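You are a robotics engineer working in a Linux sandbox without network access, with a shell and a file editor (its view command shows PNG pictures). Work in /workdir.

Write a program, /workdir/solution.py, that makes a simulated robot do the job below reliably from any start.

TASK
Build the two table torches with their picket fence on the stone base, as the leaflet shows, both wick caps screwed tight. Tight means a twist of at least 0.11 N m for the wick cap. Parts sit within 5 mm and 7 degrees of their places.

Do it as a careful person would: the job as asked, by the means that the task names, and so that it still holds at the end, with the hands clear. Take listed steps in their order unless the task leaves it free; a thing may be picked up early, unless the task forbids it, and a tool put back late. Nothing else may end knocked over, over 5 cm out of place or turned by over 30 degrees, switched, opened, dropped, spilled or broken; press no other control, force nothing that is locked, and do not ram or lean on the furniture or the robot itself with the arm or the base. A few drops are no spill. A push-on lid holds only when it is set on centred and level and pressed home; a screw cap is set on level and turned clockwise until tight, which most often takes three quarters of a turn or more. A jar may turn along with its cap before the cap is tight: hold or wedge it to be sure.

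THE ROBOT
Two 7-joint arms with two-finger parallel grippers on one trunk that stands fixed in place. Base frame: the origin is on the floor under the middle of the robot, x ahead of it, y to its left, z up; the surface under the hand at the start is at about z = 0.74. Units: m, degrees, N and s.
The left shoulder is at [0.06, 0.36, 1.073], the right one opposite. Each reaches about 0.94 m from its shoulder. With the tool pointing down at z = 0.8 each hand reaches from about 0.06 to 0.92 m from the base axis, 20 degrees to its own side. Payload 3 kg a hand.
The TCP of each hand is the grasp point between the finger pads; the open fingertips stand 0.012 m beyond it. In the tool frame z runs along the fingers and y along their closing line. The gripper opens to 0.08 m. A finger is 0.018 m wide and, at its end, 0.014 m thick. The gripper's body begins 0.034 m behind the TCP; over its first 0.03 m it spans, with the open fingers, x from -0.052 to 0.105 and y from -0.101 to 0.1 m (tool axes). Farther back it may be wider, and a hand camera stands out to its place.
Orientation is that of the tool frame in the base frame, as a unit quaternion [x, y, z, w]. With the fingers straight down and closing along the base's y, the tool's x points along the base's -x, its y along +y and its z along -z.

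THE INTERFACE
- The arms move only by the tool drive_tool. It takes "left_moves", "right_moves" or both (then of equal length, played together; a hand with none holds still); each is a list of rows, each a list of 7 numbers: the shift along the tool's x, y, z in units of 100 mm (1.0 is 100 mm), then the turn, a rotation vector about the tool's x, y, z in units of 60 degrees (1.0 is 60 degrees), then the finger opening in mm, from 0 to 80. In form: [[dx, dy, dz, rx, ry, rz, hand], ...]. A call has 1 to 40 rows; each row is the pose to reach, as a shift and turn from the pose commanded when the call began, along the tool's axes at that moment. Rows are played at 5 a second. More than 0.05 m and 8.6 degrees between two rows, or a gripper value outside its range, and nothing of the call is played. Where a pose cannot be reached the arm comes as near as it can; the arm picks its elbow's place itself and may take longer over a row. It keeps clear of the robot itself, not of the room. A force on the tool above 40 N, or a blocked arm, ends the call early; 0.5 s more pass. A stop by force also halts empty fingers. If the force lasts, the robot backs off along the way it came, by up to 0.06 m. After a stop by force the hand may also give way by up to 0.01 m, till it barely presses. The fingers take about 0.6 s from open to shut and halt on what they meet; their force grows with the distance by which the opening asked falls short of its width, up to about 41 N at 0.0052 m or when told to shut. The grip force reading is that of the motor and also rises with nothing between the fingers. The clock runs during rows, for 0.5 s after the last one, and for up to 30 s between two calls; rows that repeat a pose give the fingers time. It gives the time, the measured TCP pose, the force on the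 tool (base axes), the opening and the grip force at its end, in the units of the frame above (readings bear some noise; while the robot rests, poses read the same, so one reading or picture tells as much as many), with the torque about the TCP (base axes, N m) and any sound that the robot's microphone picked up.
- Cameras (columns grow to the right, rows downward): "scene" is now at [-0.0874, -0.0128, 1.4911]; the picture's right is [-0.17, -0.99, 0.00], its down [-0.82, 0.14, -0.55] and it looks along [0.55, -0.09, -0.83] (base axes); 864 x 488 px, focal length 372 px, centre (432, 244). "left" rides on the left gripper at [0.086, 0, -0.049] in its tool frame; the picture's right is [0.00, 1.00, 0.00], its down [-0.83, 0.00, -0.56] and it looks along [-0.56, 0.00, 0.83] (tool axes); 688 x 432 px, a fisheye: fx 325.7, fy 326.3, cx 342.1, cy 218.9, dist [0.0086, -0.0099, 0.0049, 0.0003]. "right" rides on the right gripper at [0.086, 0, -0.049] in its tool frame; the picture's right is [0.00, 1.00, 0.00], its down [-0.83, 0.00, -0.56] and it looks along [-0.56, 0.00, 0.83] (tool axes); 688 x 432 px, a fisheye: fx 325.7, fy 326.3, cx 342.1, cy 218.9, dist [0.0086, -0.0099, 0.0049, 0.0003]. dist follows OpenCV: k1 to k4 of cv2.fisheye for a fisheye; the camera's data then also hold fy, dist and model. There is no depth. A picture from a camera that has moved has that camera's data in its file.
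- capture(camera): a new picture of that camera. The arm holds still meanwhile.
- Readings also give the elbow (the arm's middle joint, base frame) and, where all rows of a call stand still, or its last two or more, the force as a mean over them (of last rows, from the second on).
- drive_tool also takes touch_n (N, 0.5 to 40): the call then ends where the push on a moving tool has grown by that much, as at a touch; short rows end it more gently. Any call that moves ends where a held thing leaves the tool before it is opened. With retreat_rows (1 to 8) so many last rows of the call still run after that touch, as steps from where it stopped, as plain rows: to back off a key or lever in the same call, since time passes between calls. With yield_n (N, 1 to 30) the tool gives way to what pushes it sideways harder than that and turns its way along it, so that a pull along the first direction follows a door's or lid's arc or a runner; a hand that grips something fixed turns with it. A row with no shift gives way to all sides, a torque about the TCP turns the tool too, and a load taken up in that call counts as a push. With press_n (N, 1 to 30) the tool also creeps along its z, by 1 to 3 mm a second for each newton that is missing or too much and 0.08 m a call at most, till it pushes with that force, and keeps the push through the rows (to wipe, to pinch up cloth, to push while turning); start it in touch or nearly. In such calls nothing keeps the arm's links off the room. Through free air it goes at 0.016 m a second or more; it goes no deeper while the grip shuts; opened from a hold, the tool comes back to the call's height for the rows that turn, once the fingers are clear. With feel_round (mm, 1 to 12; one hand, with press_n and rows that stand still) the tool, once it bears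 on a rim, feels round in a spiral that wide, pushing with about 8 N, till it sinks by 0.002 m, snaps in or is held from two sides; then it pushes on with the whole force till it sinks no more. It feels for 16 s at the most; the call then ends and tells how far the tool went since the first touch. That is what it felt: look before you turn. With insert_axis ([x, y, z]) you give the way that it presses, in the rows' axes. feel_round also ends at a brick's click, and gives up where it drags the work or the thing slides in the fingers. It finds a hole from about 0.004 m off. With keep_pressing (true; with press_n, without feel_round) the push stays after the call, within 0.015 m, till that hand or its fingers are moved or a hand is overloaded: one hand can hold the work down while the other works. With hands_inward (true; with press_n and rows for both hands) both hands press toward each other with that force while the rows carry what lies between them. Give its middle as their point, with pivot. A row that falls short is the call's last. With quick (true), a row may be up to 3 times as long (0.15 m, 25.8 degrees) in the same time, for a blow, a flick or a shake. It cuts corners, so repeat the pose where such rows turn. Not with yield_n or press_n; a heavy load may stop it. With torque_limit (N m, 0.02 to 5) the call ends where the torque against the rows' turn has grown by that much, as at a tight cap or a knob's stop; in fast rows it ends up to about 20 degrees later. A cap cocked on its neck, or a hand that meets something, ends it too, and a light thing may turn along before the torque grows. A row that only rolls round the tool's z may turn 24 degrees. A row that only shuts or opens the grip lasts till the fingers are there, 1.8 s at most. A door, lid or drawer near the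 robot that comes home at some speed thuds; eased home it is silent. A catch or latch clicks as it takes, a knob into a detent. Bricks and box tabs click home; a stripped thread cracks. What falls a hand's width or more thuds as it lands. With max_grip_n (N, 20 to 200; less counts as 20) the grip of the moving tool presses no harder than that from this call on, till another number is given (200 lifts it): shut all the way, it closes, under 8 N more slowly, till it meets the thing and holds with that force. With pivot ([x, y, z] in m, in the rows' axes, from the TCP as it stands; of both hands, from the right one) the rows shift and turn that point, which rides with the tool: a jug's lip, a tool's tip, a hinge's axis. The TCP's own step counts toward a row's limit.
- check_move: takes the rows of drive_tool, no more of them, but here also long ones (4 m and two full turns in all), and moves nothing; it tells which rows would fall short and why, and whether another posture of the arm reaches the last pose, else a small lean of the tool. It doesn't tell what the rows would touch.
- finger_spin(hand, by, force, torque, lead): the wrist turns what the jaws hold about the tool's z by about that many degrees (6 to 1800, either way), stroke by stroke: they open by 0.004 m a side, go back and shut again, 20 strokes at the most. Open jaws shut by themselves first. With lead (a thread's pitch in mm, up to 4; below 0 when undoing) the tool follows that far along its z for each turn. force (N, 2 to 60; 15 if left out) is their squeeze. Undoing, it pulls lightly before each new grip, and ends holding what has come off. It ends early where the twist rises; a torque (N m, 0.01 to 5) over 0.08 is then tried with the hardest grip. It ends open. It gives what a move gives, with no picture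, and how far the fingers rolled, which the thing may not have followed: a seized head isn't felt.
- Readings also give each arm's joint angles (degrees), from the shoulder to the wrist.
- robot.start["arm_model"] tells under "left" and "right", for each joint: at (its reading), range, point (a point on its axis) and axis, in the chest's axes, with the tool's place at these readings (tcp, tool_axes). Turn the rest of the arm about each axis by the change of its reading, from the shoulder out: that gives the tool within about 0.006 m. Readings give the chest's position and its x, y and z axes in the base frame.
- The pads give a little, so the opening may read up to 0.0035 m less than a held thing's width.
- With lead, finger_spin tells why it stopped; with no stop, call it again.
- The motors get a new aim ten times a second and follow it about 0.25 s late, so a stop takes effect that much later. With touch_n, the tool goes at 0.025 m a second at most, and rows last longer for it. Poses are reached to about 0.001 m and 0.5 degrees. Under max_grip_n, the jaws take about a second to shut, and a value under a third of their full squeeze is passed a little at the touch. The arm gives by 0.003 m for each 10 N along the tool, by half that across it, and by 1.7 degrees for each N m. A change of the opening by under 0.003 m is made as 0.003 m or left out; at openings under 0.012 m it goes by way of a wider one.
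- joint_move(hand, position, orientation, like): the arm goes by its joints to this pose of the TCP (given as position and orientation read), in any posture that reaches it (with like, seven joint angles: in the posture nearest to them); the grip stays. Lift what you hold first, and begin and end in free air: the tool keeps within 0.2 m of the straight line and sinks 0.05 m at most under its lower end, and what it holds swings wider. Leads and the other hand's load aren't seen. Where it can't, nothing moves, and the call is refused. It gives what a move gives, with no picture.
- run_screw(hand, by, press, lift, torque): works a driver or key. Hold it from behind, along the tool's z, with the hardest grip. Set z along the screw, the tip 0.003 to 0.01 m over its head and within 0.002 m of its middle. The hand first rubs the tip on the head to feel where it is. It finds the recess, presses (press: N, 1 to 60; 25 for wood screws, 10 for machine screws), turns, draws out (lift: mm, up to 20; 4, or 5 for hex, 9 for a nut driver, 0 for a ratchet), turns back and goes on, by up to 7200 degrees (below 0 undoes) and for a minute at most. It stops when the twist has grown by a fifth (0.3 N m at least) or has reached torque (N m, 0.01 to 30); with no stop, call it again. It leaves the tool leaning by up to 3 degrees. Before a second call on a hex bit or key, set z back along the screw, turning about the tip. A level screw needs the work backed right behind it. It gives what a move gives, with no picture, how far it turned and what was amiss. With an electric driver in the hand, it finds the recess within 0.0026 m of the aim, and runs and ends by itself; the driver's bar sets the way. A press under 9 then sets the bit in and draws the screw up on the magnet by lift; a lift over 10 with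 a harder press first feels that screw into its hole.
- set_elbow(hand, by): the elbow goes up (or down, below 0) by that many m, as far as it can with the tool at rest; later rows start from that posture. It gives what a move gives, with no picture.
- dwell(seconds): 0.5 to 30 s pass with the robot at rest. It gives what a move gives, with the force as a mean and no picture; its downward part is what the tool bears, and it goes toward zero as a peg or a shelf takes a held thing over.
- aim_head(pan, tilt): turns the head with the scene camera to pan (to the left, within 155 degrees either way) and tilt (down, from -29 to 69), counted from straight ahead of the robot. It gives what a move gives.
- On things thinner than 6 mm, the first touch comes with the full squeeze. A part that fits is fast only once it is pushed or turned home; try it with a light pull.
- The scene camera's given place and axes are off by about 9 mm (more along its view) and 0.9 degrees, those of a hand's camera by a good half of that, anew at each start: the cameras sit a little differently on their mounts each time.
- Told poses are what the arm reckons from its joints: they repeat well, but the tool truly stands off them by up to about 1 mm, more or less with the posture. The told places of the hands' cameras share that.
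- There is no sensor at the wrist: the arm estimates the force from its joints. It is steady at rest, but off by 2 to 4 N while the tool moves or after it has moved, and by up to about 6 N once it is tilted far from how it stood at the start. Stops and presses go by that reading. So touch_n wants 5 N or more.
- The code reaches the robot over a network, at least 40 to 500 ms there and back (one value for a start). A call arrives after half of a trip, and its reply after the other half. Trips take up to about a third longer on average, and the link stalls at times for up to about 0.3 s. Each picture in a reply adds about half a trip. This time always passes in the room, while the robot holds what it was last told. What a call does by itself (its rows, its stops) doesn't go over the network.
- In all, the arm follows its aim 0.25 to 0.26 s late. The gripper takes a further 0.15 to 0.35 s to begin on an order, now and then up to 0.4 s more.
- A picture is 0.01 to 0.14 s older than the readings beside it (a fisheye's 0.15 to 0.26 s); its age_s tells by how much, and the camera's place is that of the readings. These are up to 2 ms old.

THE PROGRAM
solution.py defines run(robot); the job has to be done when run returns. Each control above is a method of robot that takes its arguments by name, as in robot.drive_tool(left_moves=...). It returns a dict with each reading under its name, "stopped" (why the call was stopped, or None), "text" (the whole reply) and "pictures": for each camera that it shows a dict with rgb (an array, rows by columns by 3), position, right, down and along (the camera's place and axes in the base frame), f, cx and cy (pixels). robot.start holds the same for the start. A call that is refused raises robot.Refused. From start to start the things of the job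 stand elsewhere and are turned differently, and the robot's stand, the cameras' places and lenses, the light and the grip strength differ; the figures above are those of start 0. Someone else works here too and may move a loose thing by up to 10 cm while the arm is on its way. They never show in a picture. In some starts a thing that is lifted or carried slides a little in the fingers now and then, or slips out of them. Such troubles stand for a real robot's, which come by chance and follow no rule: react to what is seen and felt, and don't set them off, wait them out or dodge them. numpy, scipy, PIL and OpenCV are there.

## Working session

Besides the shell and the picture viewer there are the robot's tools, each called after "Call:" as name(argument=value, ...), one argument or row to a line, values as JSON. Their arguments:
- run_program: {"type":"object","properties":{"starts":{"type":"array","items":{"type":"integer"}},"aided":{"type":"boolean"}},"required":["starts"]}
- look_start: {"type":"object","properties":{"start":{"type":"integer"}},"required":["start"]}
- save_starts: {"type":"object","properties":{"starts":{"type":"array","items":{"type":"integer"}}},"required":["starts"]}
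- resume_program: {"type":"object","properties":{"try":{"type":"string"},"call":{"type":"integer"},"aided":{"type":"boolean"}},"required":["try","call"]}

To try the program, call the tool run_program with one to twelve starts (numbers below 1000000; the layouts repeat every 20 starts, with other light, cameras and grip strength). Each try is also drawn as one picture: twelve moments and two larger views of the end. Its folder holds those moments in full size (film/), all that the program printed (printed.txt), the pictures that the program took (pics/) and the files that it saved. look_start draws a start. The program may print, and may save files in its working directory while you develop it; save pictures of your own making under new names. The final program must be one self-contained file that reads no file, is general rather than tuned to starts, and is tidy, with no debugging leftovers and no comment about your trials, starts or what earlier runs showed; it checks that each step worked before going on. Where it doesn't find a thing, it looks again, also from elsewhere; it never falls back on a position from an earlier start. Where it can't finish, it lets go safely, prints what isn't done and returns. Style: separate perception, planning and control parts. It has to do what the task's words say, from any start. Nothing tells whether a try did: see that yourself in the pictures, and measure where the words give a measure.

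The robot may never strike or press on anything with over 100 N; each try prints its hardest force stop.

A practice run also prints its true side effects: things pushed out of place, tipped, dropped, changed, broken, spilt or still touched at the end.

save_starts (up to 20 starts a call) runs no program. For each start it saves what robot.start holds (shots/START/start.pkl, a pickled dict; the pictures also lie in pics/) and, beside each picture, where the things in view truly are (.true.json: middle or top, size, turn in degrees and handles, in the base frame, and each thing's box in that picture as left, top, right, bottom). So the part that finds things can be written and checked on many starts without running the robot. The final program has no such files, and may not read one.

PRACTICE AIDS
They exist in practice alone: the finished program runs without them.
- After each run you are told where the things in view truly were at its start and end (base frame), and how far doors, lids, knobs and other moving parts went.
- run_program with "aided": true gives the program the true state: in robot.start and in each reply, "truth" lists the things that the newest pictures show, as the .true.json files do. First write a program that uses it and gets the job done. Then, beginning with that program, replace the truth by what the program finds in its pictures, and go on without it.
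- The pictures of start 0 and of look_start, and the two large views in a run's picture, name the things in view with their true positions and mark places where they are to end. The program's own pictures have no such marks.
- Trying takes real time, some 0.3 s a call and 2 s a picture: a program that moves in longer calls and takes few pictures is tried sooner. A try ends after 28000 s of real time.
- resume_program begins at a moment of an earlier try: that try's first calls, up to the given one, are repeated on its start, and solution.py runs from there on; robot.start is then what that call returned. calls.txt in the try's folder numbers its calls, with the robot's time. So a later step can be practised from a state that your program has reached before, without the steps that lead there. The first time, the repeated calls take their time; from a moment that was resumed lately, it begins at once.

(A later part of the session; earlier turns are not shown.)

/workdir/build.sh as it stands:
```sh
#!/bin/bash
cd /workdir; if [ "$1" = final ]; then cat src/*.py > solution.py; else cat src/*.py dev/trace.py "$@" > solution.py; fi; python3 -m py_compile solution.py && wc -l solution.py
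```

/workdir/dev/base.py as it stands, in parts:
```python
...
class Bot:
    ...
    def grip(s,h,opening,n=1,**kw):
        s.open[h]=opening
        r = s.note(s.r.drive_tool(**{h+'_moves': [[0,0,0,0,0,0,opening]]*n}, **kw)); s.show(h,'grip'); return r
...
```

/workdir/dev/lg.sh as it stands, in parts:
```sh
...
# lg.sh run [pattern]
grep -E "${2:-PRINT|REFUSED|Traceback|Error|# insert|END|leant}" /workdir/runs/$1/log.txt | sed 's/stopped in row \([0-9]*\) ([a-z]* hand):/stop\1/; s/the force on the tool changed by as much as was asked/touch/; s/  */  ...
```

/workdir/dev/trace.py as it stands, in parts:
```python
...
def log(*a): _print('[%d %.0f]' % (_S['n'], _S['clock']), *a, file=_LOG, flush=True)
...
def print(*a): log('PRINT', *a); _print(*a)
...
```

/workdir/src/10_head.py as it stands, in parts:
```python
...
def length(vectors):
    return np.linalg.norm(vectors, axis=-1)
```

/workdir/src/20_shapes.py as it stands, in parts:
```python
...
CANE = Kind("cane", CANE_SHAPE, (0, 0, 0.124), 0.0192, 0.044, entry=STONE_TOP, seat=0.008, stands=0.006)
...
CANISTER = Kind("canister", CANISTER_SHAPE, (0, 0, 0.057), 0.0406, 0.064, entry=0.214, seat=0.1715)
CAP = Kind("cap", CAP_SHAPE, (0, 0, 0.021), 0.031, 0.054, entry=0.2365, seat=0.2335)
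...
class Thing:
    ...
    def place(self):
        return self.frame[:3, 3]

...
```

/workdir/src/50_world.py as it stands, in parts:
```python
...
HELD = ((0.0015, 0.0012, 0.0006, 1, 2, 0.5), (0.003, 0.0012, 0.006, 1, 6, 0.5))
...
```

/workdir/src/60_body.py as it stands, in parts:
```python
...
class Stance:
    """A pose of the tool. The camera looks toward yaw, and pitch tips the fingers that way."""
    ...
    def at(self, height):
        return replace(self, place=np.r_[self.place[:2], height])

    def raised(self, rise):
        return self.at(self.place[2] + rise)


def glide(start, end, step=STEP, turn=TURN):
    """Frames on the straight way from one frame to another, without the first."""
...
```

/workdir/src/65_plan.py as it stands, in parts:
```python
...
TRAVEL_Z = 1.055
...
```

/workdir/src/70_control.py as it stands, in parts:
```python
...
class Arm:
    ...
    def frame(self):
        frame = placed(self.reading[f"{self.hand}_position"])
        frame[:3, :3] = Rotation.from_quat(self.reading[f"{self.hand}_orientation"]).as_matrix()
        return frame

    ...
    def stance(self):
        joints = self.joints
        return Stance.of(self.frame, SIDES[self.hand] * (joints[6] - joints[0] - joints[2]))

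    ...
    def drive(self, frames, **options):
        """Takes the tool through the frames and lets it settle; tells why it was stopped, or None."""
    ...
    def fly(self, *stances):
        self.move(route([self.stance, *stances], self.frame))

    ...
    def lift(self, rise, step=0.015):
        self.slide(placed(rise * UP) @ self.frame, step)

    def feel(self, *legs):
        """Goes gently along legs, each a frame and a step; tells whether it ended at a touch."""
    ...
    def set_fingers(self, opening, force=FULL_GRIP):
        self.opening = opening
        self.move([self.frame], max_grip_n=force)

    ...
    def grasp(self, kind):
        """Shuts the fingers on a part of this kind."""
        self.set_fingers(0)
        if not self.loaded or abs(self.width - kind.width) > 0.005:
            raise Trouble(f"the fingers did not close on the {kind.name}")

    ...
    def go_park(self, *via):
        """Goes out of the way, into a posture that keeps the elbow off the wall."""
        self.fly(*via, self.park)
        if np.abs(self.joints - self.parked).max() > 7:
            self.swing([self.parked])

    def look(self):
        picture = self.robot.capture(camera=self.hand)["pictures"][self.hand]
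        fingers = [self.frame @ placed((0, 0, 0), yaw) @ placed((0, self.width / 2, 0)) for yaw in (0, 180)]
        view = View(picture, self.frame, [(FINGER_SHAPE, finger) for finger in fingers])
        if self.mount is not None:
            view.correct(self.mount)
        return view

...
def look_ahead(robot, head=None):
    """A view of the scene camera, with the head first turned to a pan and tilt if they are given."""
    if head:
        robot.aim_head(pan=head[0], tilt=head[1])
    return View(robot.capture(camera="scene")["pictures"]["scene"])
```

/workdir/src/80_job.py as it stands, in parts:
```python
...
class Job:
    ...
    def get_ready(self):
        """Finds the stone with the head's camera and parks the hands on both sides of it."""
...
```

```bash
cd /workdir && cat > dev/held.py <<'E'
import sys,glob,re
for run in sum((sorted(glob.glob('/workdir/runs/'+r)) for r in sys.argv[1:]),[]):
    out={}
    for l in open(run+'/log.txt'):
        m=re.match(r'\[(\d+) \d+\]\s+fit (\w+) HELD n\d sup (\S+) .* by \[([^]]*)\] \[([^]]*)\]',l)
        if m:
            d=[float(x) for x in m[4].split()]; r=[float(x) for x in m[5].split()]
            out.setdefault((m[1],m[2]),[]).append('%s(%.0f,%.0f,%.0f|%.0f)'%(m[3][1:],*d,r[1]))
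    print(run.split('/')[-1],'; '.join('%s %s %s'%(k[0],k[1][:4],' '.join(dict.fromkeys(v))) for k,v in out.items()))
E
python3 dev/held.py '017_*'; for s in 10 5; do grep -B6 -A1 "met something" runs/017_start$s/log.txt | sed 's/; the commanded.*//; s/  */ /g; s/j=\[[^]]*\]//' | cut -c1-190; done
```

```text
017_start0 74 cane .93(0,-0,0|1); 124 cane .00(0,-0,0|1)
017_start10 40 cane .95(-0,-0,-0|1); 58 cane .99(0,-0,0|2); 76 fenc .79(-1,-0,-0|1) .89(-0,-1,-3|-0); 83 fenc .90(0,-0,0|-0) .89(0,-0,0|-0); 101 bask .90(1,-0,-1|0); 120 bask .79(-1,0,-1|1) .74(2,-0,-4|-3); 138 cani .78(0,-1,-0|0) .76(-0,-1,-0|1); 156 cani .98(-1,-2,-0|0); 175 cap .94(-0,-1,-0|1); 258 cap .97(-2,-2,-0|1)
017_start18 41 cane .91(-0,-0,0|1); 60 cane .95(-1,-0,-0|2); 79 fenc .92(1,-2,-0|0); 81 fenc .94(0,-0,-0|-0); 124 fenc .94(1,-2,0|0); 126 fenc .95(-0,-0,0|0); 169 fenc .95(1,-2,-0|0); 171 fenc .94(0,-0,0|-0)
017_start3 41 cane .97(-0,0,-0|2); 59 cane .99(-1,0,-0|1); 78 fenc .88(0,0,-0|1) .79(0,0,-0|1); 97 bask .78(2,0,-0|1) .80(2,1,-0|1); 115 bask .81(0,0,-0|0) .88(1,0,-2|-0); 134 cani .00(0,-1,-0|1); 152 cani .98(-0,-1,-0|0); 170 cap .97(0,-1,-0|1); 214 cap .97(1,-1,0|-1)
017_start4 88 cani .94(-0,0,-0|0); 106 cane .88(-0,0,0|1) .96(-2,0,1|2); 125 cane .79(1,-0,0|1) .81(-0,-0,0|1); 144 fenc .89(-0,3,-0|1) .87(0,3,-1|1); 163 bask .90(0,0,-0|0); 181 bask .88(-0,0,-1|0) .87(1,0,-1|-0); 199 cani .47(2,1,0|2) .95(3,1,8|-2); 218 cani .97(-0,1,0|1); 236 cap .94(0,2,-0|0); 280 cap .94(1,2,-0|-1)
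017_start5 41 cane .93(-0,-0,-0|2); 60 cane .96(-1,-0,-0|1); 78 fenc .88(-1,2,0|1) .89(0,2,-1|0); 96 bask .94(0,-0,-1|0); 114 bask .86(0,-0,-0|-0) .88(1,-0,-1|-1); 132 cani .97(0,1,0|0); 150 cani .96(-0,1,0|-0); 168 cap .95(-1,1,0|1); 211 cap .94(-0,1,0|0)
[194 394] l drive p=[508.1 103.7 964.9] yaw -90.1 pit 90.3 w=58.0 F=[-2.2, 3.7, -0.7] 
[195 397] l drive p=[507.1 170.7 965.1] yaw -90.0 pit 90.0 w=58.0 F=[-1.0, 2.2, -0.4] 
[196 399] l drive p=[ 508.8 170.7 1124.9] yaw -90.2 pit 90.0 w=58.0 F=[0.2, 1.8, 0.3] 
[197 401] l joint p=[ 485.2 217.6 1077.8] yaw -79.2 pit 60.6 w=58.0 F=[-1.2, 0.8, 0.7] 
[198 403] l joint p=[ 489.1 300.8 1056.9] yaw -34.0 pit 12.3 w=58.0 F=[-1.0, 0.3, 1.1] 
[199 405] l joint p=[ 514.1 391.2 1080.1] yaw -0.2 pit 0.2 w=58.0 F=[1.4, 0.7, 0.4] 
[199 405] PRINT Trying to tighten the left cap: the hand met something on its way to the cap.
[200 406] l drive p=[ 493.2 390.8 1080.1] yaw 0.3 pit -20.0 w=58.0 F=[-3.1, 0.8, 0.7] 
[229 516] r drive p=[447.6 -91.7 965.3] yaw 89.8 pit 90.0 w=57.6 F=[-4.3, 2.0, -0.2] 
[230 518] r drive p=[ 447.8 -158.9 965.2] yaw 89.8 pit 90.0 w=57.6 F=[-2.8, 1.7, 0.2] 
[231 521] r drive p=[ 447.4 -159.1 1124.6] yaw 90.3 pit 90.0 w=57.6 F=[-2.2, 1.7, -0.1] 
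[232 522] r joint p=[ 434.1 -201.1 1079.7] yaw 80.0 pit 60.5 w=57.6 F=[-2.0, 1.9, -0.4] 
[233 524] r joint p=[ 446.6 -278.1 1059.4] yaw 35.0 pit 13.0 w=57.6 F=[-0.6, 0.3, -0.7] 
[234 526] r joint p=[ 477.3 -363.4 1079.7] yaw 0.0 pit 0.0 w=57.6 F=[-2.2, 0.0, -1.6] 
[234 526] PRINT Trying to tighten the right cap: the hand met something on its way to the cap.
[235 528] l drive p=[ 457.3 338.2 1080.3] yaw 0.1 pit -19.9 w=53.7 F=[0.9, -1.2, -0.3] 
```

```bash
cd /workdir && cat > dev/lr.sh <<'E'
#!/bin/bash
# lr.sh run from to [keepj] : log lines of calls from..to
awk -v a=$2 -v b=$3 '{n=substr($1,2)+0} n>=a && n<=b' /workdir/runs/$1/log.txt | sed 's/; the commanded.*//; s/stopped in row \([0-9]*\) ([a-z]* hand):/stop\1/; s/the force on the tool changed by as much as was asked/touch/; s/  */ /g; s/ tilt 0//' | { [ -z "$4" ] && sed 's/j=\[[^]]*\]//' || cat; } | uniq | cut -c1-${W:-200}
E
chmod +x dev/lr.sh; dev/lr.sh 017_start10 176 193; echo; dev/lr.sh 017_start5 222 228; echo;  W=330 dev/lr.sh 017_start10 229 246
```

```text
[176 355] r drive p=[ 507.5 101.6 1002.6] yaw 0.2 pit 0.6 w=31.0 F=[2.2, 1.1, -2.5] 
[177 358] r drive T p=[507.3 102. 994.4] yaw 0.2 pit 0.6 w=31.0 F=[3.1, -0.5, 0.3]  stop10 touch
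[177 358] # insert ('cap', 'foot-seat 0.7') cpu 0.3
[178 360] r drive p=[507.3 102. 994.4] yaw 0.2 pit 0.6 w=54.0 F=[3.4, -0.4, -1.1] 
[179 362] r drive p=[ 507.5 102. 1039.5] yaw 0.2 pit 0.6 w=54.0 F=[2.5, -0.2, -1.9] 
[180 362] capture right
[180 362] fit cap n1 sup 0.89 at [506. 99.9 973.4] lean 0.4 yaw 0.5 by [-1.5 -0.6 -0.1] [-0. -0.4 0. ] ERR [ 1.9 -1. -0.1] tilt 1
[180 362] fit cap n1 sup 0.93 at [505. 99.8 974.4] lean 1.8 yaw 0.5 by [-2.5 -0.7 0.9] [-0.1 1.8 -0. ] ERR [ 1.5 -1.1 0.9] tilt 1
[181 365] r drive p=[ 512.8 -309.2 1079.2] yaw 0.0 pit 0.2 w=54.0 F=[1.2, -0.1, -1.1] 
[182 367] r joint p=[ 512.8 -309.2 1080. ] yaw -0.0 pit 0.2 w=54.0 F=[1.3, -1.3, -3.1] 
[182 367] # screwing ('left', -90, 30) cpu 0.4
[183 369] l drive p=[ 513.6 390.9 1079.9] yaw -0.1 pit -0.0 w=58.3 F=[-1.3, 0.9, 0.5] 
[184 371] l joint p=[ 489.2 300.4 1056.7] yaw -34.1 pit 11.9 w=58.3 F=[-1.9, 0.6, 2.1] 
[185 373] l joint p=[ 484.9 217.5 1078.1] yaw -79.1 pit 60.5 w=58.3 F=[-3.3, 3.5, -0.3] 
[186 374] l joint p=[ 507.8 170.5 1125.4] yaw -90.1 pit 89.9 w=58.3 F=[-1.8, 2.5, -0.5] 
[187 377] l drive p=[508.2 171.1 964.7] yaw -90.0 pit 90.0 w=58.3 F=[-0.8, 2.0, 1.4] 
[188 381] l drive T p=[507.7 103.5 964.7] yaw -89.9 pit 89.9 w=58.3 F=[-1.9, 5.0, 1.8] 
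[189 383] l drive p=[507.7 103.5 965. ] yaw -90.1 pit 90.1 w=40.9 F=[-1.9, 3.0, -0.3] 
[190 386] r drive p=[ 507.5 101. 1040.1] yaw 29.8 pit -0.1 w=54.0 F=[3.5, 1.5, -0.6] 
[191 386] capture right
[191 386] fit cap n1 sup 0.81 at [510.6 100.6 973.8] lean 0.1 yaw 0.5 by [4.6 0.6 0.4] [ 0. 0.5 -0. ] ERR [ 0.6 -0.4 0.3] tilt 2
[191 386] fit cap n1 sup 0.84 at [510.8 100.4 974. ] lean 0.4 yaw 0.5 by [4.8 0.4 0.6] [-0.3 0.7 -0. ] ERR [ 0.8 -0.5 0.5] tilt 2
[192 389] r drive T p=[511.2 100.5 997.2] yaw 30.4 pit 0.1 w=54.0 F=[0.9, 0.1, -0.2]  stop13 touch (hand on the other arm)
[193 392] r drive p=[ 513.7 -309.4 1079.9] yaw -0.1 pit -0.1 w=54.0 F=[3.3, -0.2, -3.5] 

[222 500] r drive p=[ 448.1 -159. 965.1] yaw 89.5 pit 90.0 w=57.8 F=[-2.9, 1.7, 2.7] 
[223 504] r drive T p=[447.4 -92. 965.2] yaw 89.5 pit 90.0 w=57.8 F=[-2.9, 0.8, 1.5] 
[224 505] r drive p=[447.5 -92. 965.4] yaw 89.8 pit 90.0 w=40.6 F=[-3.1, 1.6, 0.4] 
[225 508] l drive p=[ 448.2 -89.6 1040. ] yaw -30.0 pit -0.0 w=53.7 F=[-0.5, 0.7, -0.4] 
[226 508] capture left
[226 508] fit cap n1 sup 0.91 at [447.5 -90.3 974.3] lean 1.0 yaw 0.5 by [ 0.4 -1.5 0.2] [ 0.3 -0. 0. ] ERR [-0.2 -0.4 0.8] tilt 1
[227 511] l drive T p=[ 448.2 -89.8 1000.2] yaw -30.0 pit 0.1 w=53.6 F=[1.8, 0.2, -0.2]  stop11 touch (hand on the other arm)
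[228 514] l drive p=[ 476.8 337.1 1079.6] yaw 0.1 pit -0.1 w=53.7 F=[1.3, -1.9, -1.0] 

[229 460] r drive p=[ 504.6 101.8 1039.4] yaw 30.1 pit -0.2 w=54.0 F=[1.1, -1.3, -1.4] 
[230 460] capture right
[230 460] fit cap n1 sup 0.87 at [507.3 99.1 973.8] lean 0.2 yaw 1.5 by [-0.4 -2.2 -0. ] [ 0.1 -0. 0. ] ERR [ 1.3 -0.9 0.3] tilt 1
[230 460] fit cap n1 sup 0.89 at [506.7 98.8 974.3] lean 0.6 yaw 1.5 by [-1. -2.5 0.5] [-0.3 0.5 -0. ] ERR [ 0.9 -1.1 0.8] tilt 1
[231 464] r drive T p=[506.7 98.9 994.9] yaw 30.1 pit -0.0 w=54.0 F=[0.2, 0.9, -0.9] 
[232 518] r finge p=[505.1 99.7 989.8] yaw 29.7 pit 0.2 w=48.1 F=[2.1, 0.4, -1.7]  fingers rolled: 720.0 strokes: 5
[233 556] r finge p=[505.4 99.6 987.6] yaw 92.8 pit -0.2 w=48.3 F=[1.8, -1.8, -0.1]  fingers rolled: 341.0 strokes: 4 stopped: the twist at the wrist rose to the torque asked for
[234 558] r drive p=[505.4 99.6 987.6] yaw 92.8 pit -0.2 w=31.2 F=[1.8, -1.5, -0.1] 
[235 560] r drive p=[505.3 99.2 987.6] yaw 81.4 pit -0.3 w=31.2 F=[0.1, -1.4, -1.4] 
[236 561] r drive p=[505.4 99.3 987.8] yaw 80.9 pit -0.2 w=54.0 F=[1.0, 0.9, -1.1] 
[237 564] r drive p=[ 505. 99.3 1032.7] yaw 80.9 pit -0.3 w=54.1 F=[1.6, -0.7, -1.6] 
[238 564] capture right
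[238 564] fit cap n1 sup 0.97 at [506. 97.5 968.7] lean 0.6 yaw 1.5 by [-1.3 -1.6 -1.3] [ 0.3 0.4 -0. ] ERR [ 1.1 -2.6 2.2] tilt 1
[239 567] r drive p=[ 512.5 -310.2 1078.9] yaw -0.2 pit 0.5 w=54.1 F=[1.1, -0.4, -2.3] 
[240 569] r joint p=[ 512.8 -308.9 1080.2] yaw -0.1 pit -0.1 w=54.1 F=[1.3, -1.0, -1.7] 
[241 570] l drive p=[504.5 104.3 965. ] yaw -90.3 pit 89.9 w=57.8 F=[-0.6, 2.2, -0.5] 
[242 573] l drive p=[505.7 170.9 965.3] yaw -89.8 pit 90.0 w=57.8 F=[-2.9, 1.3, 1.2] 
[243 575] l drive p=[ 504. 172.6 1124.7] yaw -90.0 pit 90.0 w=57.8 F=[-1.5, 2.2, -0.7] 
[244 577] l joint p=[ 482.9 218.8 1076.8] yaw -79.4 pit 60.8 w=57.8 F=[-1.4, 1.3, 0.8] 
[245 579] l joint p=[ 488.3 301.1 1056.8] yaw -34.1 pit 12.2 w=57.8 F=[-2.8, 0.8, 1.2] 
[246 581] l joint p=[ 513.6 391.7 1080.4] yaw 0.3 pit 0.0 w=57.8 F=[-0.6, -1.2, 1.7] 
[246 581] # transfer ('cap', array([ -2.7, -17.2]), 'right pitch 0 yaw 60 0 cost 0.84 via 000') cpu 0.8
```

```bash
cd /workdir && W=260 dev/lr.sh 017_start4 284 322 | grep -v capture | cut -c1-230 | head -40; cd dev; python3 show.py 017_start10 230 238 full
```

```text
[284 626] r drive p=[ 598.9 -41.8 1039.7] yaw 29.9 pit -0.7 w=53.6 F=[-0.1, 0.0, 1.3] 
[285 626] fit cap n1 sup 0.96 at [596.3 -40.7 974. ] lean 0.2 yaw -30.4 by [-0.8 -0.5 0.5] [-0.2 -0.1 -0. ] ERR [-2.7 0.4 0.5]
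[286 629] r drive p=[ 550. -324.7 1079.5] yaw 0.1 pit 0.3 w=53.6 F=[-0.2, 0.0, 0.1] 
[286 629] # screwing ('right', 90, -30) cpu 0.3
[287 630] r drive p=[ 550.1 -324.4 1079.4] yaw 0.1 pit 0.3 w=57.8 F=[-0.1, 0.1, 0.2] 
[288 632] r joint p=[ 538.3 -235. 1063. ] yaw 34.0 pit 10.7 w=57.8 F=[-1.0, 1.0, 0.5] 
[289 634] r joint p=[ 552.6 -155.8 1084.3] yaw 80.8 pit 61.9 w=57.8 F=[-3.5, 0.5, 0.1] 
[290 636] r joint p=[ 598. -110. 1125.4] yaw 90.1 pit 90.0 w=57.8 F=[-4.5, 1.9, -0.3] 
[291 638] r drive p=[ 597.1 -110.8 964.7] yaw 90.0 pit 90.0 w=57.8 F=[-3.7, 3.5, -0.3] 
[292 642] r drive T p=[597.5 -43.8 965.4] yaw 90.0 pit 90.0 w=57.8 F=[-4.3, 1.5, -0.3] 
[293 643] r drive p=[597.7 -43.4 965.3] yaw 90.0 pit 90.0 w=40.7 F=[-4.3, 1.1, 2.4] 
[294 646] l drive p=[ 596.4 -40.5 1039.4] yaw -29.9 pit -0.0 w=53.6 F=[0.2, -0.5, -2.0] 
[295 646] fit cap n1 sup 0.90 at [596.5 -41.8 974.1] lean 0.3 yaw -30.4 by [ 0.8 -0.8 0.1] [0.1 0.3 0. ] ERR [-0.4 -0.8 0.6] tilt 1
[295 646] fit cap n1 sup 0.89 at [596.4 -41.7 974.2] lean 0.9 yaw -30.4 by [ 0.6 -0.8 0.2] [0.2 1. 0. ] ERR [-0.3 -0.8 0.7] tilt 1
[296 649] l drive T p=[596.5 -42. 995.3] yaw -30.3 pit 0.2 w=53.6 F=[-0.8, 0.7, -0.1] 
[297 693] l finge p=[595.8 -41. 992. ] yaw -210.6 pit 0.1 w=47.9 F=[-0.5, -0.3, -1.1]  fingers rolled: 720.0 strokes: 5
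[298 761] l finge p=[597.3 -42.9 991.1] yaw -258.4 pit 0.0 w=47.5 F=[-0.9, 0.6, -0.6]  fingers rolled: 401.0 strokes: 8
[299 808] l finge p=[598.3 -40.7 997.7] yaw -146.2 pit -0.4 w=8.5 F=[1.2, -0.6, 0.9]  fingers rolled: 106.0 strokes: 3 stopped: the grip shut on nothing
[300 861] l finge p=[596. -42. 997.4] yaw -147.0 pit -0.8 w=15.8 F=[-0.9, 0.0, -1.0]  fingers rolled: 720.0 strokes: 6
[301 866] l drive p=[ 549.3 375.6 1082. ] yaw 0.2 pit -0.3 w=15.8 F=[0.0, -0.9, 0.0] 
[302 867] l joint p=[ 550.6 376. 1080.4] yaw 0.2 pit 0.1 w=15.8 F=[-0.8, -1.0, 0.4] 
[303 868] r drive p=[597.5 -43.3 965.2] yaw 90.0 pit 90.0 w=57.8 F=[-3.7, 1.9, -0.2] 
[304 871] r drive p=[ 597.6 -110.3 964.9] yaw 90.0 pit 90.0 w=57.8 F=[-4.3, 1.7, -1.3] 
[305 873] r drive p=[ 598.3 -110.4 1125.1] yaw 90.2 pit 90.1 w=57.8 F=[-4.4, 1.3, -1.3] 
[306 875] r joint p=[ 552.6 -156. 1084.4] yaw 80.9 pit 62.1 w=57.8 F=[-3.7, 3.3, 0.1] 
[307 876] r joint p=[ 538.6 -235.5 1063.1] yaw 33.7 pit 10.8 w=57.8 F=[-2.6, 0.5, -0.1] 
[308 878] r joint p=[ 549.6 -324.4 1080.2] yaw 0.1 pit 0.1 w=57.8 F=[0.0, -0.3, -0.4] 
[308 878] PRINT Trying to tighten the right cap: the cap does not get tight.
[309 880] l drive p=[ 595.6 374.8 1079.6] yaw -0.2 pit -20.3 w=15.8 F=[-1.2, -0.1, -0.3] 
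[311 883] l drive p=[ 565.4 376. 1060.2] yaw -70.2 pit -0.2 w=15.8 F=[-1.4, -0.3, 0.6] 
[313 885] l drive p=[ 566.9 126. 1055.1] yaw -79.6 pit 0.1 w=15.8 F=[-0.2, -0.8, -0.4] 
[315 888] l drive p=[ 525.6 66. 1054.7] yaw -0.2 pit 0.0 w=15.8 F=[-0.8, 0.4, 0.0] 
[317 890] l drive p=[ 565.8 65.5 1054.6] yaw 54.9 pit -0.2 w=15.8 F=[-0.2, 0.3, 0.3] 
[319 893] l drive p=[ 550.2 375.6 1081.4] yaw 0.2 pit 0.3 w=15.8 F=[-0.3, -0.1, 0.4] 
[320 894] l joint p=[ 550.1 375.4 1080.6] yaw 0.2 pit -0.2 w=15.8 F=[-1.8, 0.2, 0.4] 
[321 896] r drive p=[ 596. -323.5 1079.7] yaw -0.1 pit -20.1 w=57.8 F=[0.9, 1.0, -0.3] 
```

View /workdir/view/a.png

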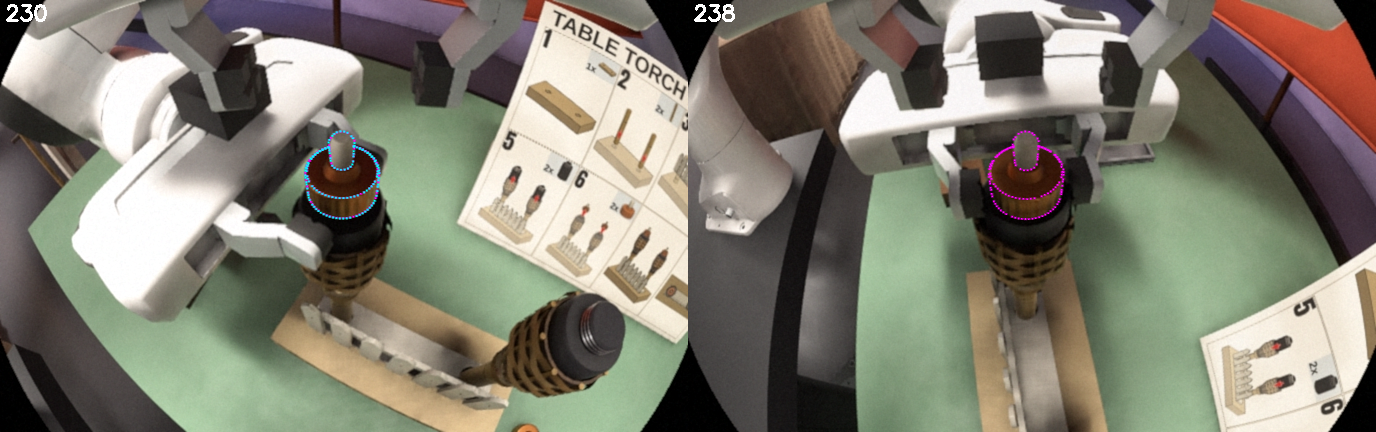

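```bash
cd /workdir && for s in 10 3 5 4; do echo S$s; grep -B1 " finge " runs/017_start$s/log.txt | grep -v '^--' | sed 's/  */ /g; s/F=\[[^]]*\]//; s/stopped: the twist at the wrist rose to the torque asked for/TIGHT/; s/fingers rolled://' | cut -c1-170; done; grep -A8 "^297\|^298" runs/017_start4/calls.txt | cut -c1-200 | head -5
```

```text
S10
[231 464] r drive T p=[506.7 98.9 994.9] yaw 30.1 pit -0.0 w=54.0  j=[10, 25, 41, 103, -19, 59, 28]
[232 518] r finge p=[505.1 99.7 989.8] yaw 29.7 pit 0.2 w=48.1  j=[24, 22, 24, 103, -10, 57, 23]  720.0 strokes: 5
[233 556] r finge p=[505.4 99.6 987.6] yaw 92.8 pit -0.2 w=48.3  j=[20, 23, 29, 104, -14, 57, -38]  341.0 strokes: 4 TIGHT
[274 640] l drive T p=[500.8 -41.5 995.7] yaw -29.8 pit 0.1 w=53.8  j=[2, 17, 43, 113, -14, 55, 22]
[275 683] l finge p=[501.1 -40.5 991. ] yaw -209.4 pit -0.6 w=48.1  j=[-10, 22, 57, 114, -22, 55, -152]  720.0 strokes: 5
[276 720] l finge p=[501.2 -41.2 989.3] yaw -151.0 pit 0.1 w=47.7  j=[2, 17, 42, 114, -14, 54, -100]  336.0 strokes: 4 TIGHT
S3
[187 353] r drive T p=[497.3 50. 996. ] yaw 29.8 pit 0.1 w=53.6  j=[1, 18, 45, 112, -16, 55, 24]
[188 416] r finge p=[499.3 51.2 993. ] yaw 30.9 pit -0.3 w=47.7  j=[18, 15, 26, 112, -8, 54, 18]  720.0 strokes: 6
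[189 463] r finge p=[499.3 51.3 990.5] yaw 38.4 pit -0.1 w=47.7  j=[21, 15, 23, 112, -7, 54, 9]  407.0 strokes: 4 TIGHT
[230 543] l drive T p=[499.5 -90.1 994.9] yaw -30.0 pit -0.2 w=53.7  j=[6, 24, 45, 105, -20, 59, 28]
[231 587] l finge p=[499.6 -89.5 990.7] yaw -210.5 pit 0.6 w=48.1  j=[-3, 30, 56, 104, -29, 62, -146]  720.0 strokes: 5
[232 625] l finge p=[499. -90.4 989.1] yaw -150.1 pit -0.1 w=47.8  j=[9, 24, 41, 105, -19, 59, -92]  336.0 strokes: 4 TIGHT
S5
[184 341] r drive T p=[445. 51.7 995.2] yaw 29.7 pit -0.2 w=53.8  j=[-4, 12, 53, 120, -12, 53, 26]
[185 397] r finge p=[446.8 50.3 990.5] yaw 29.7 pit 0.4 w=48.1  j=[16, 9, 32, 121, -6, 50, 21]  720.0 strokes: 5
[186 435] r finge p=[447.7 50.6 989.1] yaw 93.3 pit 0.9 w=47.9  j=[15, 10, 32, 121, -5, 51, -43]  340.0 strokes: 4 TIGHT
[267 579] l drive T p=[448.5 -91.2 995.6] yaw -30.1 pit 0.1 w=53.6  j=[2, 19, 50, 113, -18, 56, 31]
[268 625] l finge p=[448.2 -90.2 992.1] yaw -210.5 pit 0.7 w=47.9  j=[-8, 26, 62, 112, -27, 59, -143]  720.0 strokes: 5
[269 664] l finge p=[448.2 -90.6 990.4] yaw -149.7 pit -0.2 w=47.5  j=[6, 19, 46, 113, -17, 56, -89]  347.0 strokes: 4 TIGHT
S4
[253 480] r drive T p=[593.5 100.4 994.8] yaw 30.3 pit 0.1 w=53.8  j=[12, 38, 38, 84, -24, 67, 24]
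[254 534] r finge p=[595.7 99.3 989.8] yaw 29.5 pit 0.3 w=48.1  j=[26, 33, 19, 85, -12, 64, 18]  720.0 strokes: 5
[255 572] r finge p=[595.9 99.5 987.4] yaw 90.8 pit -0.3 w=48.1  j=[21, 35, 25, 84, -16, 65, -42]  351.0 strokes: 5 TIGHT
[296 649] l drive T p=[596.5 -42. 995.3] yaw -30.3 pit 0.2 w=53.6  j=[5, 30, 38, 95, -20, 62, 19]
[297 693] l finge p=[595.8 -41. 992. ] yaw -210.6 pit 0.1 w=47.9  j=[-3, 35, 49, 94, -29, 65, -157]  720.0 strokes: 5
[298 761] l finge p=[597.3 -42.9 991.1] yaw -258.4 pit 0.0 w=47.5  j=[-5, 37, 52, 94, -31, 65, -203]  401.0 strokes: 8
[299 808] l finge p=[598.3 -40.7 997.7] yaw -146.2 pit -0.4 w=8.5  j=[10, 29, 32, 94, -17, 62, -99]  106.0 strokes: 3 stopped: the grip shut on nothing
[300 861] l finge p=[596. -42. 997.4] yaw -147.0 pit -0.8 w=15.8  j=[11, 28, 31, 95, -17, 61, -100]  720.0 strokes: 6
[342 933] l drive T p=[593.3 -39.5 994.7] yaw -29.7 pit -0.0 w=53.8  j=[6, 29, 36, 96, -19, 61, 18]
[343 973] l finge p=[596.5 -40.9 997.5] yaw -159.6 pit -0.3 w=19.4  j=[0, 32, 45, 95, -25, 63, -108]  424.0 strokes: 5 TIGHT
297 692.8 s finger_spin
298 761.3 s finger_spin
299 808.0 s finger_spin
300 860.7 s finger_spin
301 865.7 s drive_tool
```

```bash
cd /workdir && grep -h heard runs/017_*/log.txt | grep -o "heard: [a-z ]*" | cut -c1-14 | sort | uniq -c; dev/lr.sh 017_start18 66 82 | grep -v capture | cut -c1-150; grep -B3 "met something" runs/017_start18/log.txt | cut -c1-200; cd dev;  python3 show.py 017_start18 77 79 full
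```

```text
      1 heard: thud
      2 heard: thud st
[66 129] l drive p=[ 550. 317.5 1081.6] yaw 0.1 pit -0.0 w=44.2 F=[-0.1, -2.4, -0.7] 
[67 130] l joint p=[ 549.9 319.1 1080.5] yaw 0.1 pit 0.0 w=44.2 F=[-0.5, -1.5, -0.4] 
[67 130] # transfer ('fence', array([-11. , 1.3]), 'right pitch 0 yaw 81 90 cost 2.50 via 000') cpu 0.2
[68 134] r drive p=[618.6 -4. 895.3] yaw 81.2 pit -0.3 w=30.2 F=[0.2, -1.6, -0.7] 
[69 134] fit fence n1 sup 0.73 at [639.8 -7.1 740. ] lean 0.0 yaw -8.8 by [-0.1 0.5 0. ] [ 0. 0. -0.2] ERR [0.9 0.2 0.2]
[70 140] r drive T p=[619.7 -3.5 810. ] yaw 81.2 pit 0.2 w=30.2 F=[1.2, -1.0, 0.8] 
[71 140] fit fence n1 sup 0.72 at [639.7 -6.7 740. ] lean 0.0 yaw -8.6 by [-0.2 0.4 0. ] [0. 0. 0.2] ERR [0.7 0.6 0.2]
[71 140] fit fence n1 sup 0.72 at [639.7 -6.6 740. ] lean 0.0 yaw -8.6 by [-0.2 0.5 0. ] [0. 0. 0.2] ERR [0.8 0.7 0.2]
[72 142] r drive T p=[618.7 -3.7 810.3] yaw 81.2 pit 0.2 w=30.2 F=[1.4, -0.6, 0.0] 
[73 143] r drive p=[618.7 -3.7 810.2] yaw 81.7 pit 0.2 w=3.6 F=[1.1, -0.8, 0.5] 
[74 146] r drive p=[619.1 -3.7 844.7] yaw 81.7 pit 0.2 w=3.6 F=[-0.3, -1.4, -3.2] 
[75 148] r drive p=[ 728.3 -20.2 1055.6] yaw 89.7 pit -0.3 w=3.6 F=[-0.4, -2.2, -3.3] 
[76 150] r drive p=[690.5 -21.7 983. ] yaw 91.1 pit 0.4 w=3.6 F=[0.6, -0.4, -1.0] 
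[78 152] r drive p=[731.8 -21.3 983.4] yaw 91.2 pit 0.4 w=3.6 F=[0.6, -1.1, -2.1] 
[79 152] fit fence HELD n2 sup 0.92 at [755.1 -22. 913.3] lean 0.5 yaw 0.9 by [ 0.9 -1.8 -0. ] [ 0.5 0.5 -0. ] ERR [ 1.9 -0.8 0.6]
[79 152] fit stone n2 sup 1.00 at [751.3 -20.8 740. ] lean 0.0 yaw -0.0 by [ 1.4 -0.2 0. ] [ 0. 0. -0.1] ERR [ 1.3 -0.8 0. ]
[79 152] fit cane n2 sup 1.00 at [751. 49.6 747.2] lean 0.8 yaw 44.7 by [0.1 0.7 0. ] [-0.5 0.1 -0. ] ERR [ 1.5 0.4 -0.8]
[79 152] fit cane n2 sup 0.00 at [752.4 -90.9 747.4] lean 0.9 yaw 0.1 by [ 0. 0. -0.] [-0. 0. -0.] ERR [ 3.4 0. -0.7]
[79 152] PRINT Trying to fit the picket fence: the seat for the fence is not seen clearly.
[80 155] r drive p=[ 619.2 -3.8 1054.5] yaw 81.2 pit -0.2 w=3.6 F=[0.5, -2.1, -0.9] 
[81 155] fit fence HELD n1 sup 0.94 at [642.6 -9.5 984.7] lean 1.3 yaw -8.9 by [ 0.1 -0.1 -0.1] [ 0.1 -0. -0.1] ERR [ 1.2 -1.5 -0.1]
[82 156] r drive p=[ 617.2 -2.3 1053.6] yaw 81.2 pit 0.6 w=3.6 F=[1.1, -3.5, -1.8] 
[204 392]     fit fence  n1 sup 0.70 at [639.5  -2.7 740. ] lean 0.0 yaw -8.2 by [-0.2 -0.   0. ] [ 0.   0.  -0.3] ERR [ 0.6 -0.4  0.2] tilt 0
[204 392]     fit fence  n1 sup 0.70 at [639.5  -2.7 740. ] lean 0.0 yaw -8.2 by [-0.2 -0.   0. ] [ 0.   0.  -0.3] ERR [ 0.6 -0.4  0.2] tilt 0
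[205 396]   r drive T p=[618.9  -0.1 825.1] yaw 82.0 pit -0.2 w=29.6 F=[0.2, -2.9, 1.5] j=[7, 44, 30, 99, -29, 45, -32] stopped in row 18 (right hand): the force on the tool changed by as much as was 
[205 396] PRINT Trying to fit the picket fence: the hand met something on its way to the fence.
```

View /workdir/view/a.png

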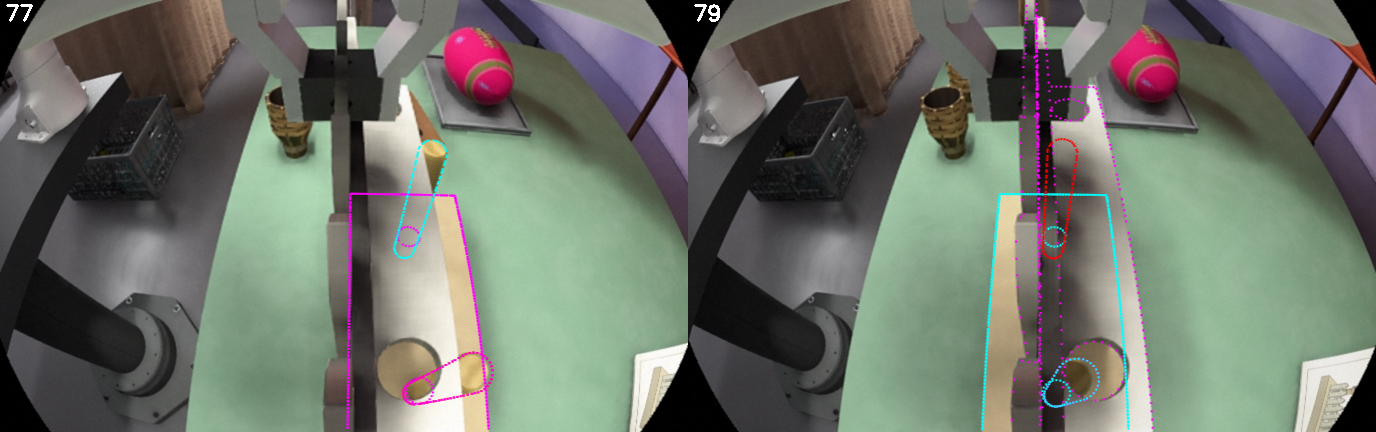

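```bash
cd /workdir
cat > dev/x_slip.py <<'E'
def _x(robot):
    job = Job(robot); job.get_ready()
    T = lambda name: [t for t in _S['truth'] if t['name'].endswith(name) and t['tilt'] < 5 and t['foot_top_z'][0] < .75]
    for k in range(14):
        kind = (CANISTER, CANE, CAP, CANE)[k % 4]
        look_ahead(robot); c = T(kind.name)
        if not c: continue
        t = c[(k // 4) % len(c)]; arm = job.arms['left' if t['centre'][1] > 0 else 'right']
        g = Stance(np.array([*t['centre'][:2], t['foot_top_z'][0] + kind.grip[2]]), -30.0 if kind is CANE else 0.0)
        try:
            arm.opening = kind.opening; arm.fly(g.at(TRAVEL_Z), g.raised(.06)); arm.feel((g.frame, .005)); arm.grasp(kind); t0 = _S['clock']; out = []
            for h in (.01, .02, .03, .045, .06, .06, .06, .08, .1, .1, .1):
                s = arm.drive(glide(arm.frame, g.raised(h).frame, .01)); arm.look()
                q = min((q for q in _S['truth'] if q['name'] == t['name']), key=lambda q: length(np.array(q['centre'][:2]) - g.place[:2]))
                d = (np.array(q['centre']) - t['centre'] - (arm.frame[:3, 3] - g.place)) * 1000
                out.append('%.1fs h%d dz%.0f dxy%.0f t%d w%.1f f%.0f' % (_S['clock'] - t0, h * 1000, d[2], length(d[:2]), q['tilt'], arm.width * 1000, arm.reading[arm.hand + '_gripper_force']))
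                if s or not arm.loaded: out.append('LOST'); break
            log('SLIP', k, kind.name, ' | '.join(out))
            if arm.loaded: arm.feel((g.frame, .005))
        except Trouble as e: log('SLIP', k, e)
        arm.set_fingers(kind.opening); arm.lift(.05); arm.go_park(arm.stance.at(TRAVEL_Z))
_run = _x
E
./build.sh dev/x_slip.py
```

```text
1548 solution.py
```

Call:
run_program(
  starts=[0,20,40,3],
  aided=true,
)

```text
start 0: the program ran to its end; ended at 542 s after 429 calls; force stops 0; side effects: none; picture: runs/018_start0/film.png
truly, at the start (base frame, m): small picket fence middle [0.316, 0.067, 0.779], turned -76.0 degrees; bamboo cane middle [0.398, 0.288, 0.816], turned -88.0 degrees; torch basket middle [0.321, 0.275, 0.784], turned -9.0 degrees; torch canister middle [0.552, -0.244, 0.773], turned -41.0 degrees; bamboo cane middle [0.401, 0.224, 0.816], turned -88.0 degrees; torch basket middle [0.541, 0.221, 0.784], turned 168.0 degrees; torch canister middle [0.376, -0.29, 0.773], turned 103.0 degrees; wick cap middle [0.359, -0.41, 0.756], turned 6.0 degrees; wick cap middle [0.492, -0.394, 0.756], turned 177.0 degrees; leaflet middle [0.729, -0.26, 0.873], turned -87.0 degrees; cane holder middle [0.399, 0.256, 0.755], turned -88.0 degrees; pink rugby ball middle [0.6, 0.36, 0.796], turned -87.0 degrees; torch base stone middle [0.45, -0.02, 0.758], turned -90.0 degrees
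truly, at the end (base frame, m): small picket fence middle [0.316, 0.067, 0.779], turned -76.0 degrees; bamboo cane middle [0.396, 0.285, 0.816], turned -87.0 degrees; torch basket middle [0.321, 0.275, 0.784], turned -9.0 degrees; torch canister middle [0.583, -0.241, 0.773], turned -92.0 degrees; bamboo cane middle [0.399, 0.221, 0.816], turned -86.0 degrees; torch basket middle [0.541, 0.221, 0.784], turned 168.0 degrees; torch canister middle [0.374, -0.29, 0.773], turned 103.0 degrees; wick cap middle [0.357, -0.41, 0.756], turned 6.0 degrees; wick cap middle [0.492, -0.394, 0.756], turned 177.0 degrees; pink rugby ball middle [0.6, 0.36, 0.796], turned -87.0 degrees; cane holder middle [0.398, 0.253, 0.755], turned -87.0 degrees; leaflet middle [0.729, -0.26, 0.873], turned -87.0 degrees

start 20: the program ran to its end; ended at 503 s after 428 calls; force stops 0; side effects: none; picture: runs/018_start20/film.png
truly, at the start (base frame, m): small picket fence middle [0.316, 0.067, 0.779], turned -76.0 degrees; bamboo cane middle [0.398, 0.288, 0.816], turned -88.0 degrees; torch basket middle [0.321, 0.275, 0.784], turned -9.0 degrees; torch canister middle [0.552, -0.244, 0.773], turned -41.0 degrees; bamboo cane middle [0.401, 0.224, 0.816], turned -88.0 degrees; torch basket middle [0.541, 0.221, 0.784], turned 168.0 degrees; torch canister middle [0.376, -0.29, 0.773], turned 103.0 degrees; wick cap middle [0.359, -0.41, 0.756], turned 6.0 degrees; wick cap middle [0.492, -0.394, 0.756], turned 177.0 degrees; leaflet middle [0.729, -0.26, 0.873], turned -87.0 degrees; cane holder middle [0.399, 0.256, 0.755], turned -88.0 degrees; pink rugby ball middle [0.6, 0.36, 0.796], turned -87.0 degrees; torch base stone middle [0.45, -0.02, 0.758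], turned -90.0 degrees
truly, at the end (base frame, m): small picket fence middle [0.316, 0.067, 0.779], turned -76.0 degrees; bamboo cane middle [0.395, 0.291, 0.816], turned -87.0 degrees; torch basket middle [0.321, 0.275, 0.784], turned -9.0 degrees; torch canister middle [0.552, -0.243, 0.773], turned -41.0 degrees; bamboo cane middle [0.399, 0.226, 0.816], turned -86.0 degrees; torch basket middle [0.541, 0.221, 0.784], turned 168.0 degrees; torch canister middle [0.376, -0.29, 0.773], turned 103.0 degrees; wick cap middle [0.358, -0.41, 0.756], turned 8.0 degrees; wick cap middle [0.491, -0.393, 0.756], turned 177.0 degrees; pink rugby ball middle [0.6, 0.36, 0.796], turned -87.0 degrees; cane holder middle [0.397, 0.258, 0.755], turned -86.0 degrees; leaflet middle [0.729, -0.26, 0.873], turned -87.0 degrees

start 40: the program ran to its end; ended at 535 s after 428 calls; force stops 0; side effects: none; picture: runs/018_start40/film.png
truly, at the start (base frame, m): small picket fence middle [0.316, 0.067, 0.779], turned -76.0 degrees; bamboo cane middle [0.398, 0.288, 0.816], turned -88.0 degrees; torch basket middle [0.321, 0.275, 0.784], turned -9.0 degrees; torch canister middle [0.552, -0.244, 0.773], turned -41.0 degrees; bamboo cane middle [0.401, 0.224, 0.816], turned -88.0 degrees; torch basket middle [0.541, 0.221, 0.784], turned 168.0 degrees; torch canister middle [0.376, -0.29, 0.773], turned 103.0 degrees; wick cap middle [0.359, -0.41, 0.756], turned 6.0 degrees; wick cap middle [0.492, -0.394, 0.756], turned 177.0 degrees; leaflet middle [0.729, -0.26, 0.873], turned -87.0 degrees; pink rugby ball middle [0.6, 0.36, 0.796], turned -87.0 degrees; torch base stone middle [0.45, -0.02, 0.758], turned -90.0 degrees; cane holder middle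 [0.399, 0.256, 0.755], turned -88.0 degrees
truly, at the end (base frame, m): small picket fence middle [0.316, 0.067, 0.779], turned -76.0 degrees; bamboo cane middle [0.396, 0.29, 0.816], turned -88.0 degrees; torch basket middle [0.321, 0.275, 0.784], turned -9.0 degrees; torch canister middle [0.552, -0.242, 0.773], turned -41.0 degrees; bamboo cane middle [0.398, 0.226, 0.816], turned -86.0 degrees; torch basket middle [0.541, 0.221, 0.784], turned 168.0 degrees; torch canister middle [0.376, -0.289, 0.773], turned 103.0 degrees; wick cap middle [0.358, -0.409, 0.756], turned 6.0 degrees; wick cap middle [0.492, -0.394, 0.756], turned 177.0 degrees; pink rugby ball middle [0.6, 0.36, 0.796], turned -87.0 degrees; cane holder middle [0.398, 0.257, 0.755], turned -87.0 degrees; leaflet middle [0.729, -0.26, 0.873], turned -87.0 degrees

start 3: the program ran to its end; ended at 398 s after 325 calls; force stops 2, the hardest at 40 N; side effects: none; picture: runs/018_start3/film.png
truly, at the start (base frame, m): small picket fence middle [0.38, 0.001, 0.779], turned 84.0 degrees; bamboo cane middle [0.507, 0.246, 0.816], turned -71.0 degrees; torch basket middle [0.396, 0.181, 0.784], turned -142.0 degrees; torch canister middle [0.484, -0.308, 0.773], turned 120.0 degrees; bamboo cane middle [0.527, 0.185, 0.816], turned -71.0 degrees; torch basket middle [0.394, 0.297, 0.784], turned -5.0 degrees; torch canister middle [0.389, -0.215, 0.773], turned -81.0 degrees; wick cap middle [0.474, -0.402, 0.756], turned -50.0 degrees; wick cap middle [0.316, -0.344, 0.756], turned -144.0 degrees; leaflet middle [0.833, -0.289, 0.873], turned -78.0 degrees; cane holder middle [0.517, 0.216, 0.755], turned -71.0 degrees; pink rugby ball middle [0.65, 0.36, 0.796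], turned -87.0 degrees; torch base stone middle [0.5, -0.02, 0.758], turned -90.0 degrees
truly, at the end (base frame, m): small picket fence middle [0.38, 0.001, 0.779], turned 84.0 degrees; bamboo cane middle [0.507, 0.245, 0.816], turned -72.0 degrees; torch basket middle [0.396, 0.181, 0.784], turned -142.0 degrees; torch canister middle [0.484, -0.309, 0.773], turned 120.0 degrees; bamboo cane middle [0.526, 0.183, 0.816], turned -63.0 degrees; torch basket middle [0.394, 0.297, 0.784], turned -5.0 degrees; torch canister middle [0.377, -0.179, 0.761], turned 39.0 degrees; wick cap middle [0.474, -0.402, 0.756], turned -50.0 degrees; wick cap middle [0.316, -0.344, 0.756], turned -144.0 degrees; pink rugby ball middle [0.65, 0.36, 0.796], turned -87.0 degrees; cane holder middle [0.517, 0.215, 0.755], turned -73.0 degrees; leaflet middle [0.833, -0.289, 0.873], turned -78.0 degrees
```

```bash
cd /workdir && cat > dev/sl.py <<'E'
import sys,glob,re
for run in sorted(glob.glob('/workdir/runs/'+sys.argv[1])):
    print(run[-12:])
    for l in open(run+'/log.txt'):
        if 'SLIP' in l:
            dz=[int(x) for x in re.findall(r'dz(-?\d+)',l)]
            if not dz or max(map(abs,dz))>1: print(' ',l.strip().replace(' dxy0','').replace(' t0','')[:420])
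E
python3 dev/sl.py '018_*'
```

```text
s/018_start0
/018_start20
  [91 101] SLIP 2 cap 1.2s h10 dz-0 dxy1 w30.7 f31 | 2.6s h20 dz-1 dxy1 w30.7 f31 | 4.1s h30 dz-1 w30.7 f31 | 5.7s h45 dz0 w30.7 f31 | 7.2s h60 dz-0 w30.7 f31 | 8.6s h60 dz-0 w30.7 f31 | 9.9s h60 dz-0 w30.7 f30 | 11.5s h80 dz-3 dxy1 t1 w30.4 f30 | 13.3s h100 dz-4 dxy1 t1 w30.4 f30 | 14.6s h100 dz-4 dxy1 t1 w30.4 f30 | 16.0s h100 dz-4 dxy1 t1 w30.4 f30
  [272 314] SLIP 8 canister 1.2s h10 dz-1 w40.6 f31 | 2.8s h20 dz-1 w40.6 f31 | 4.2s h30 dz-1 dxy1 w40.6 f31 | 5.7s h45 dz-1 w40.6 f31 | 7.3s h60 dz-2 w40.6 f31 | 8.6s h60 dz-2 w40.6 f30 | 10.0s h60 dz-1 w40.6 f31 | 11.7s h80 dz-1 dxy1 w40.6 f31 | 13.5s h100 dz-1 dxy1 w40.6 f30 | 14.9s h100 dz-1 w40.6 f31 | 16.2s h100 dz-1 w40.6 f31
s/018_start3
  [69 82] SLIP 2 stopped in row 1 (right hand): the force on the tool passed its limit at 40 N (the readings are from after the stop); the commanded pose is now the measured one
  [164 197] SLIP 6 the right arm fell short
  [178 217] SLIP 7 cane 1.4s h10 dz0 dxy1 t1 w19.2 f36 | 2.9s h20 dz0 dxy1 w19.2 f36 | 4.2s h30 dz-30 dxy2 w0.0 f27 | LOST
  [245 299] SLIP 10 stopped in row 1 (right hand): the force on the tool passed its limit at 40 N (the readings are from after the stop); the commanded pose is now the measured one
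  [290 353] SLIP 12 canister 1.4s h10 dz-0 t1 w40.6 f36 | 2.9s h20 dz-0 dxy1 t1 w40.6 f36 | 4.2s h30 dz-0 w40.6 f36 | 5.5s h45 dz-56 dxy39 t89 w30.6 f0 | LOST
/018_start40
```

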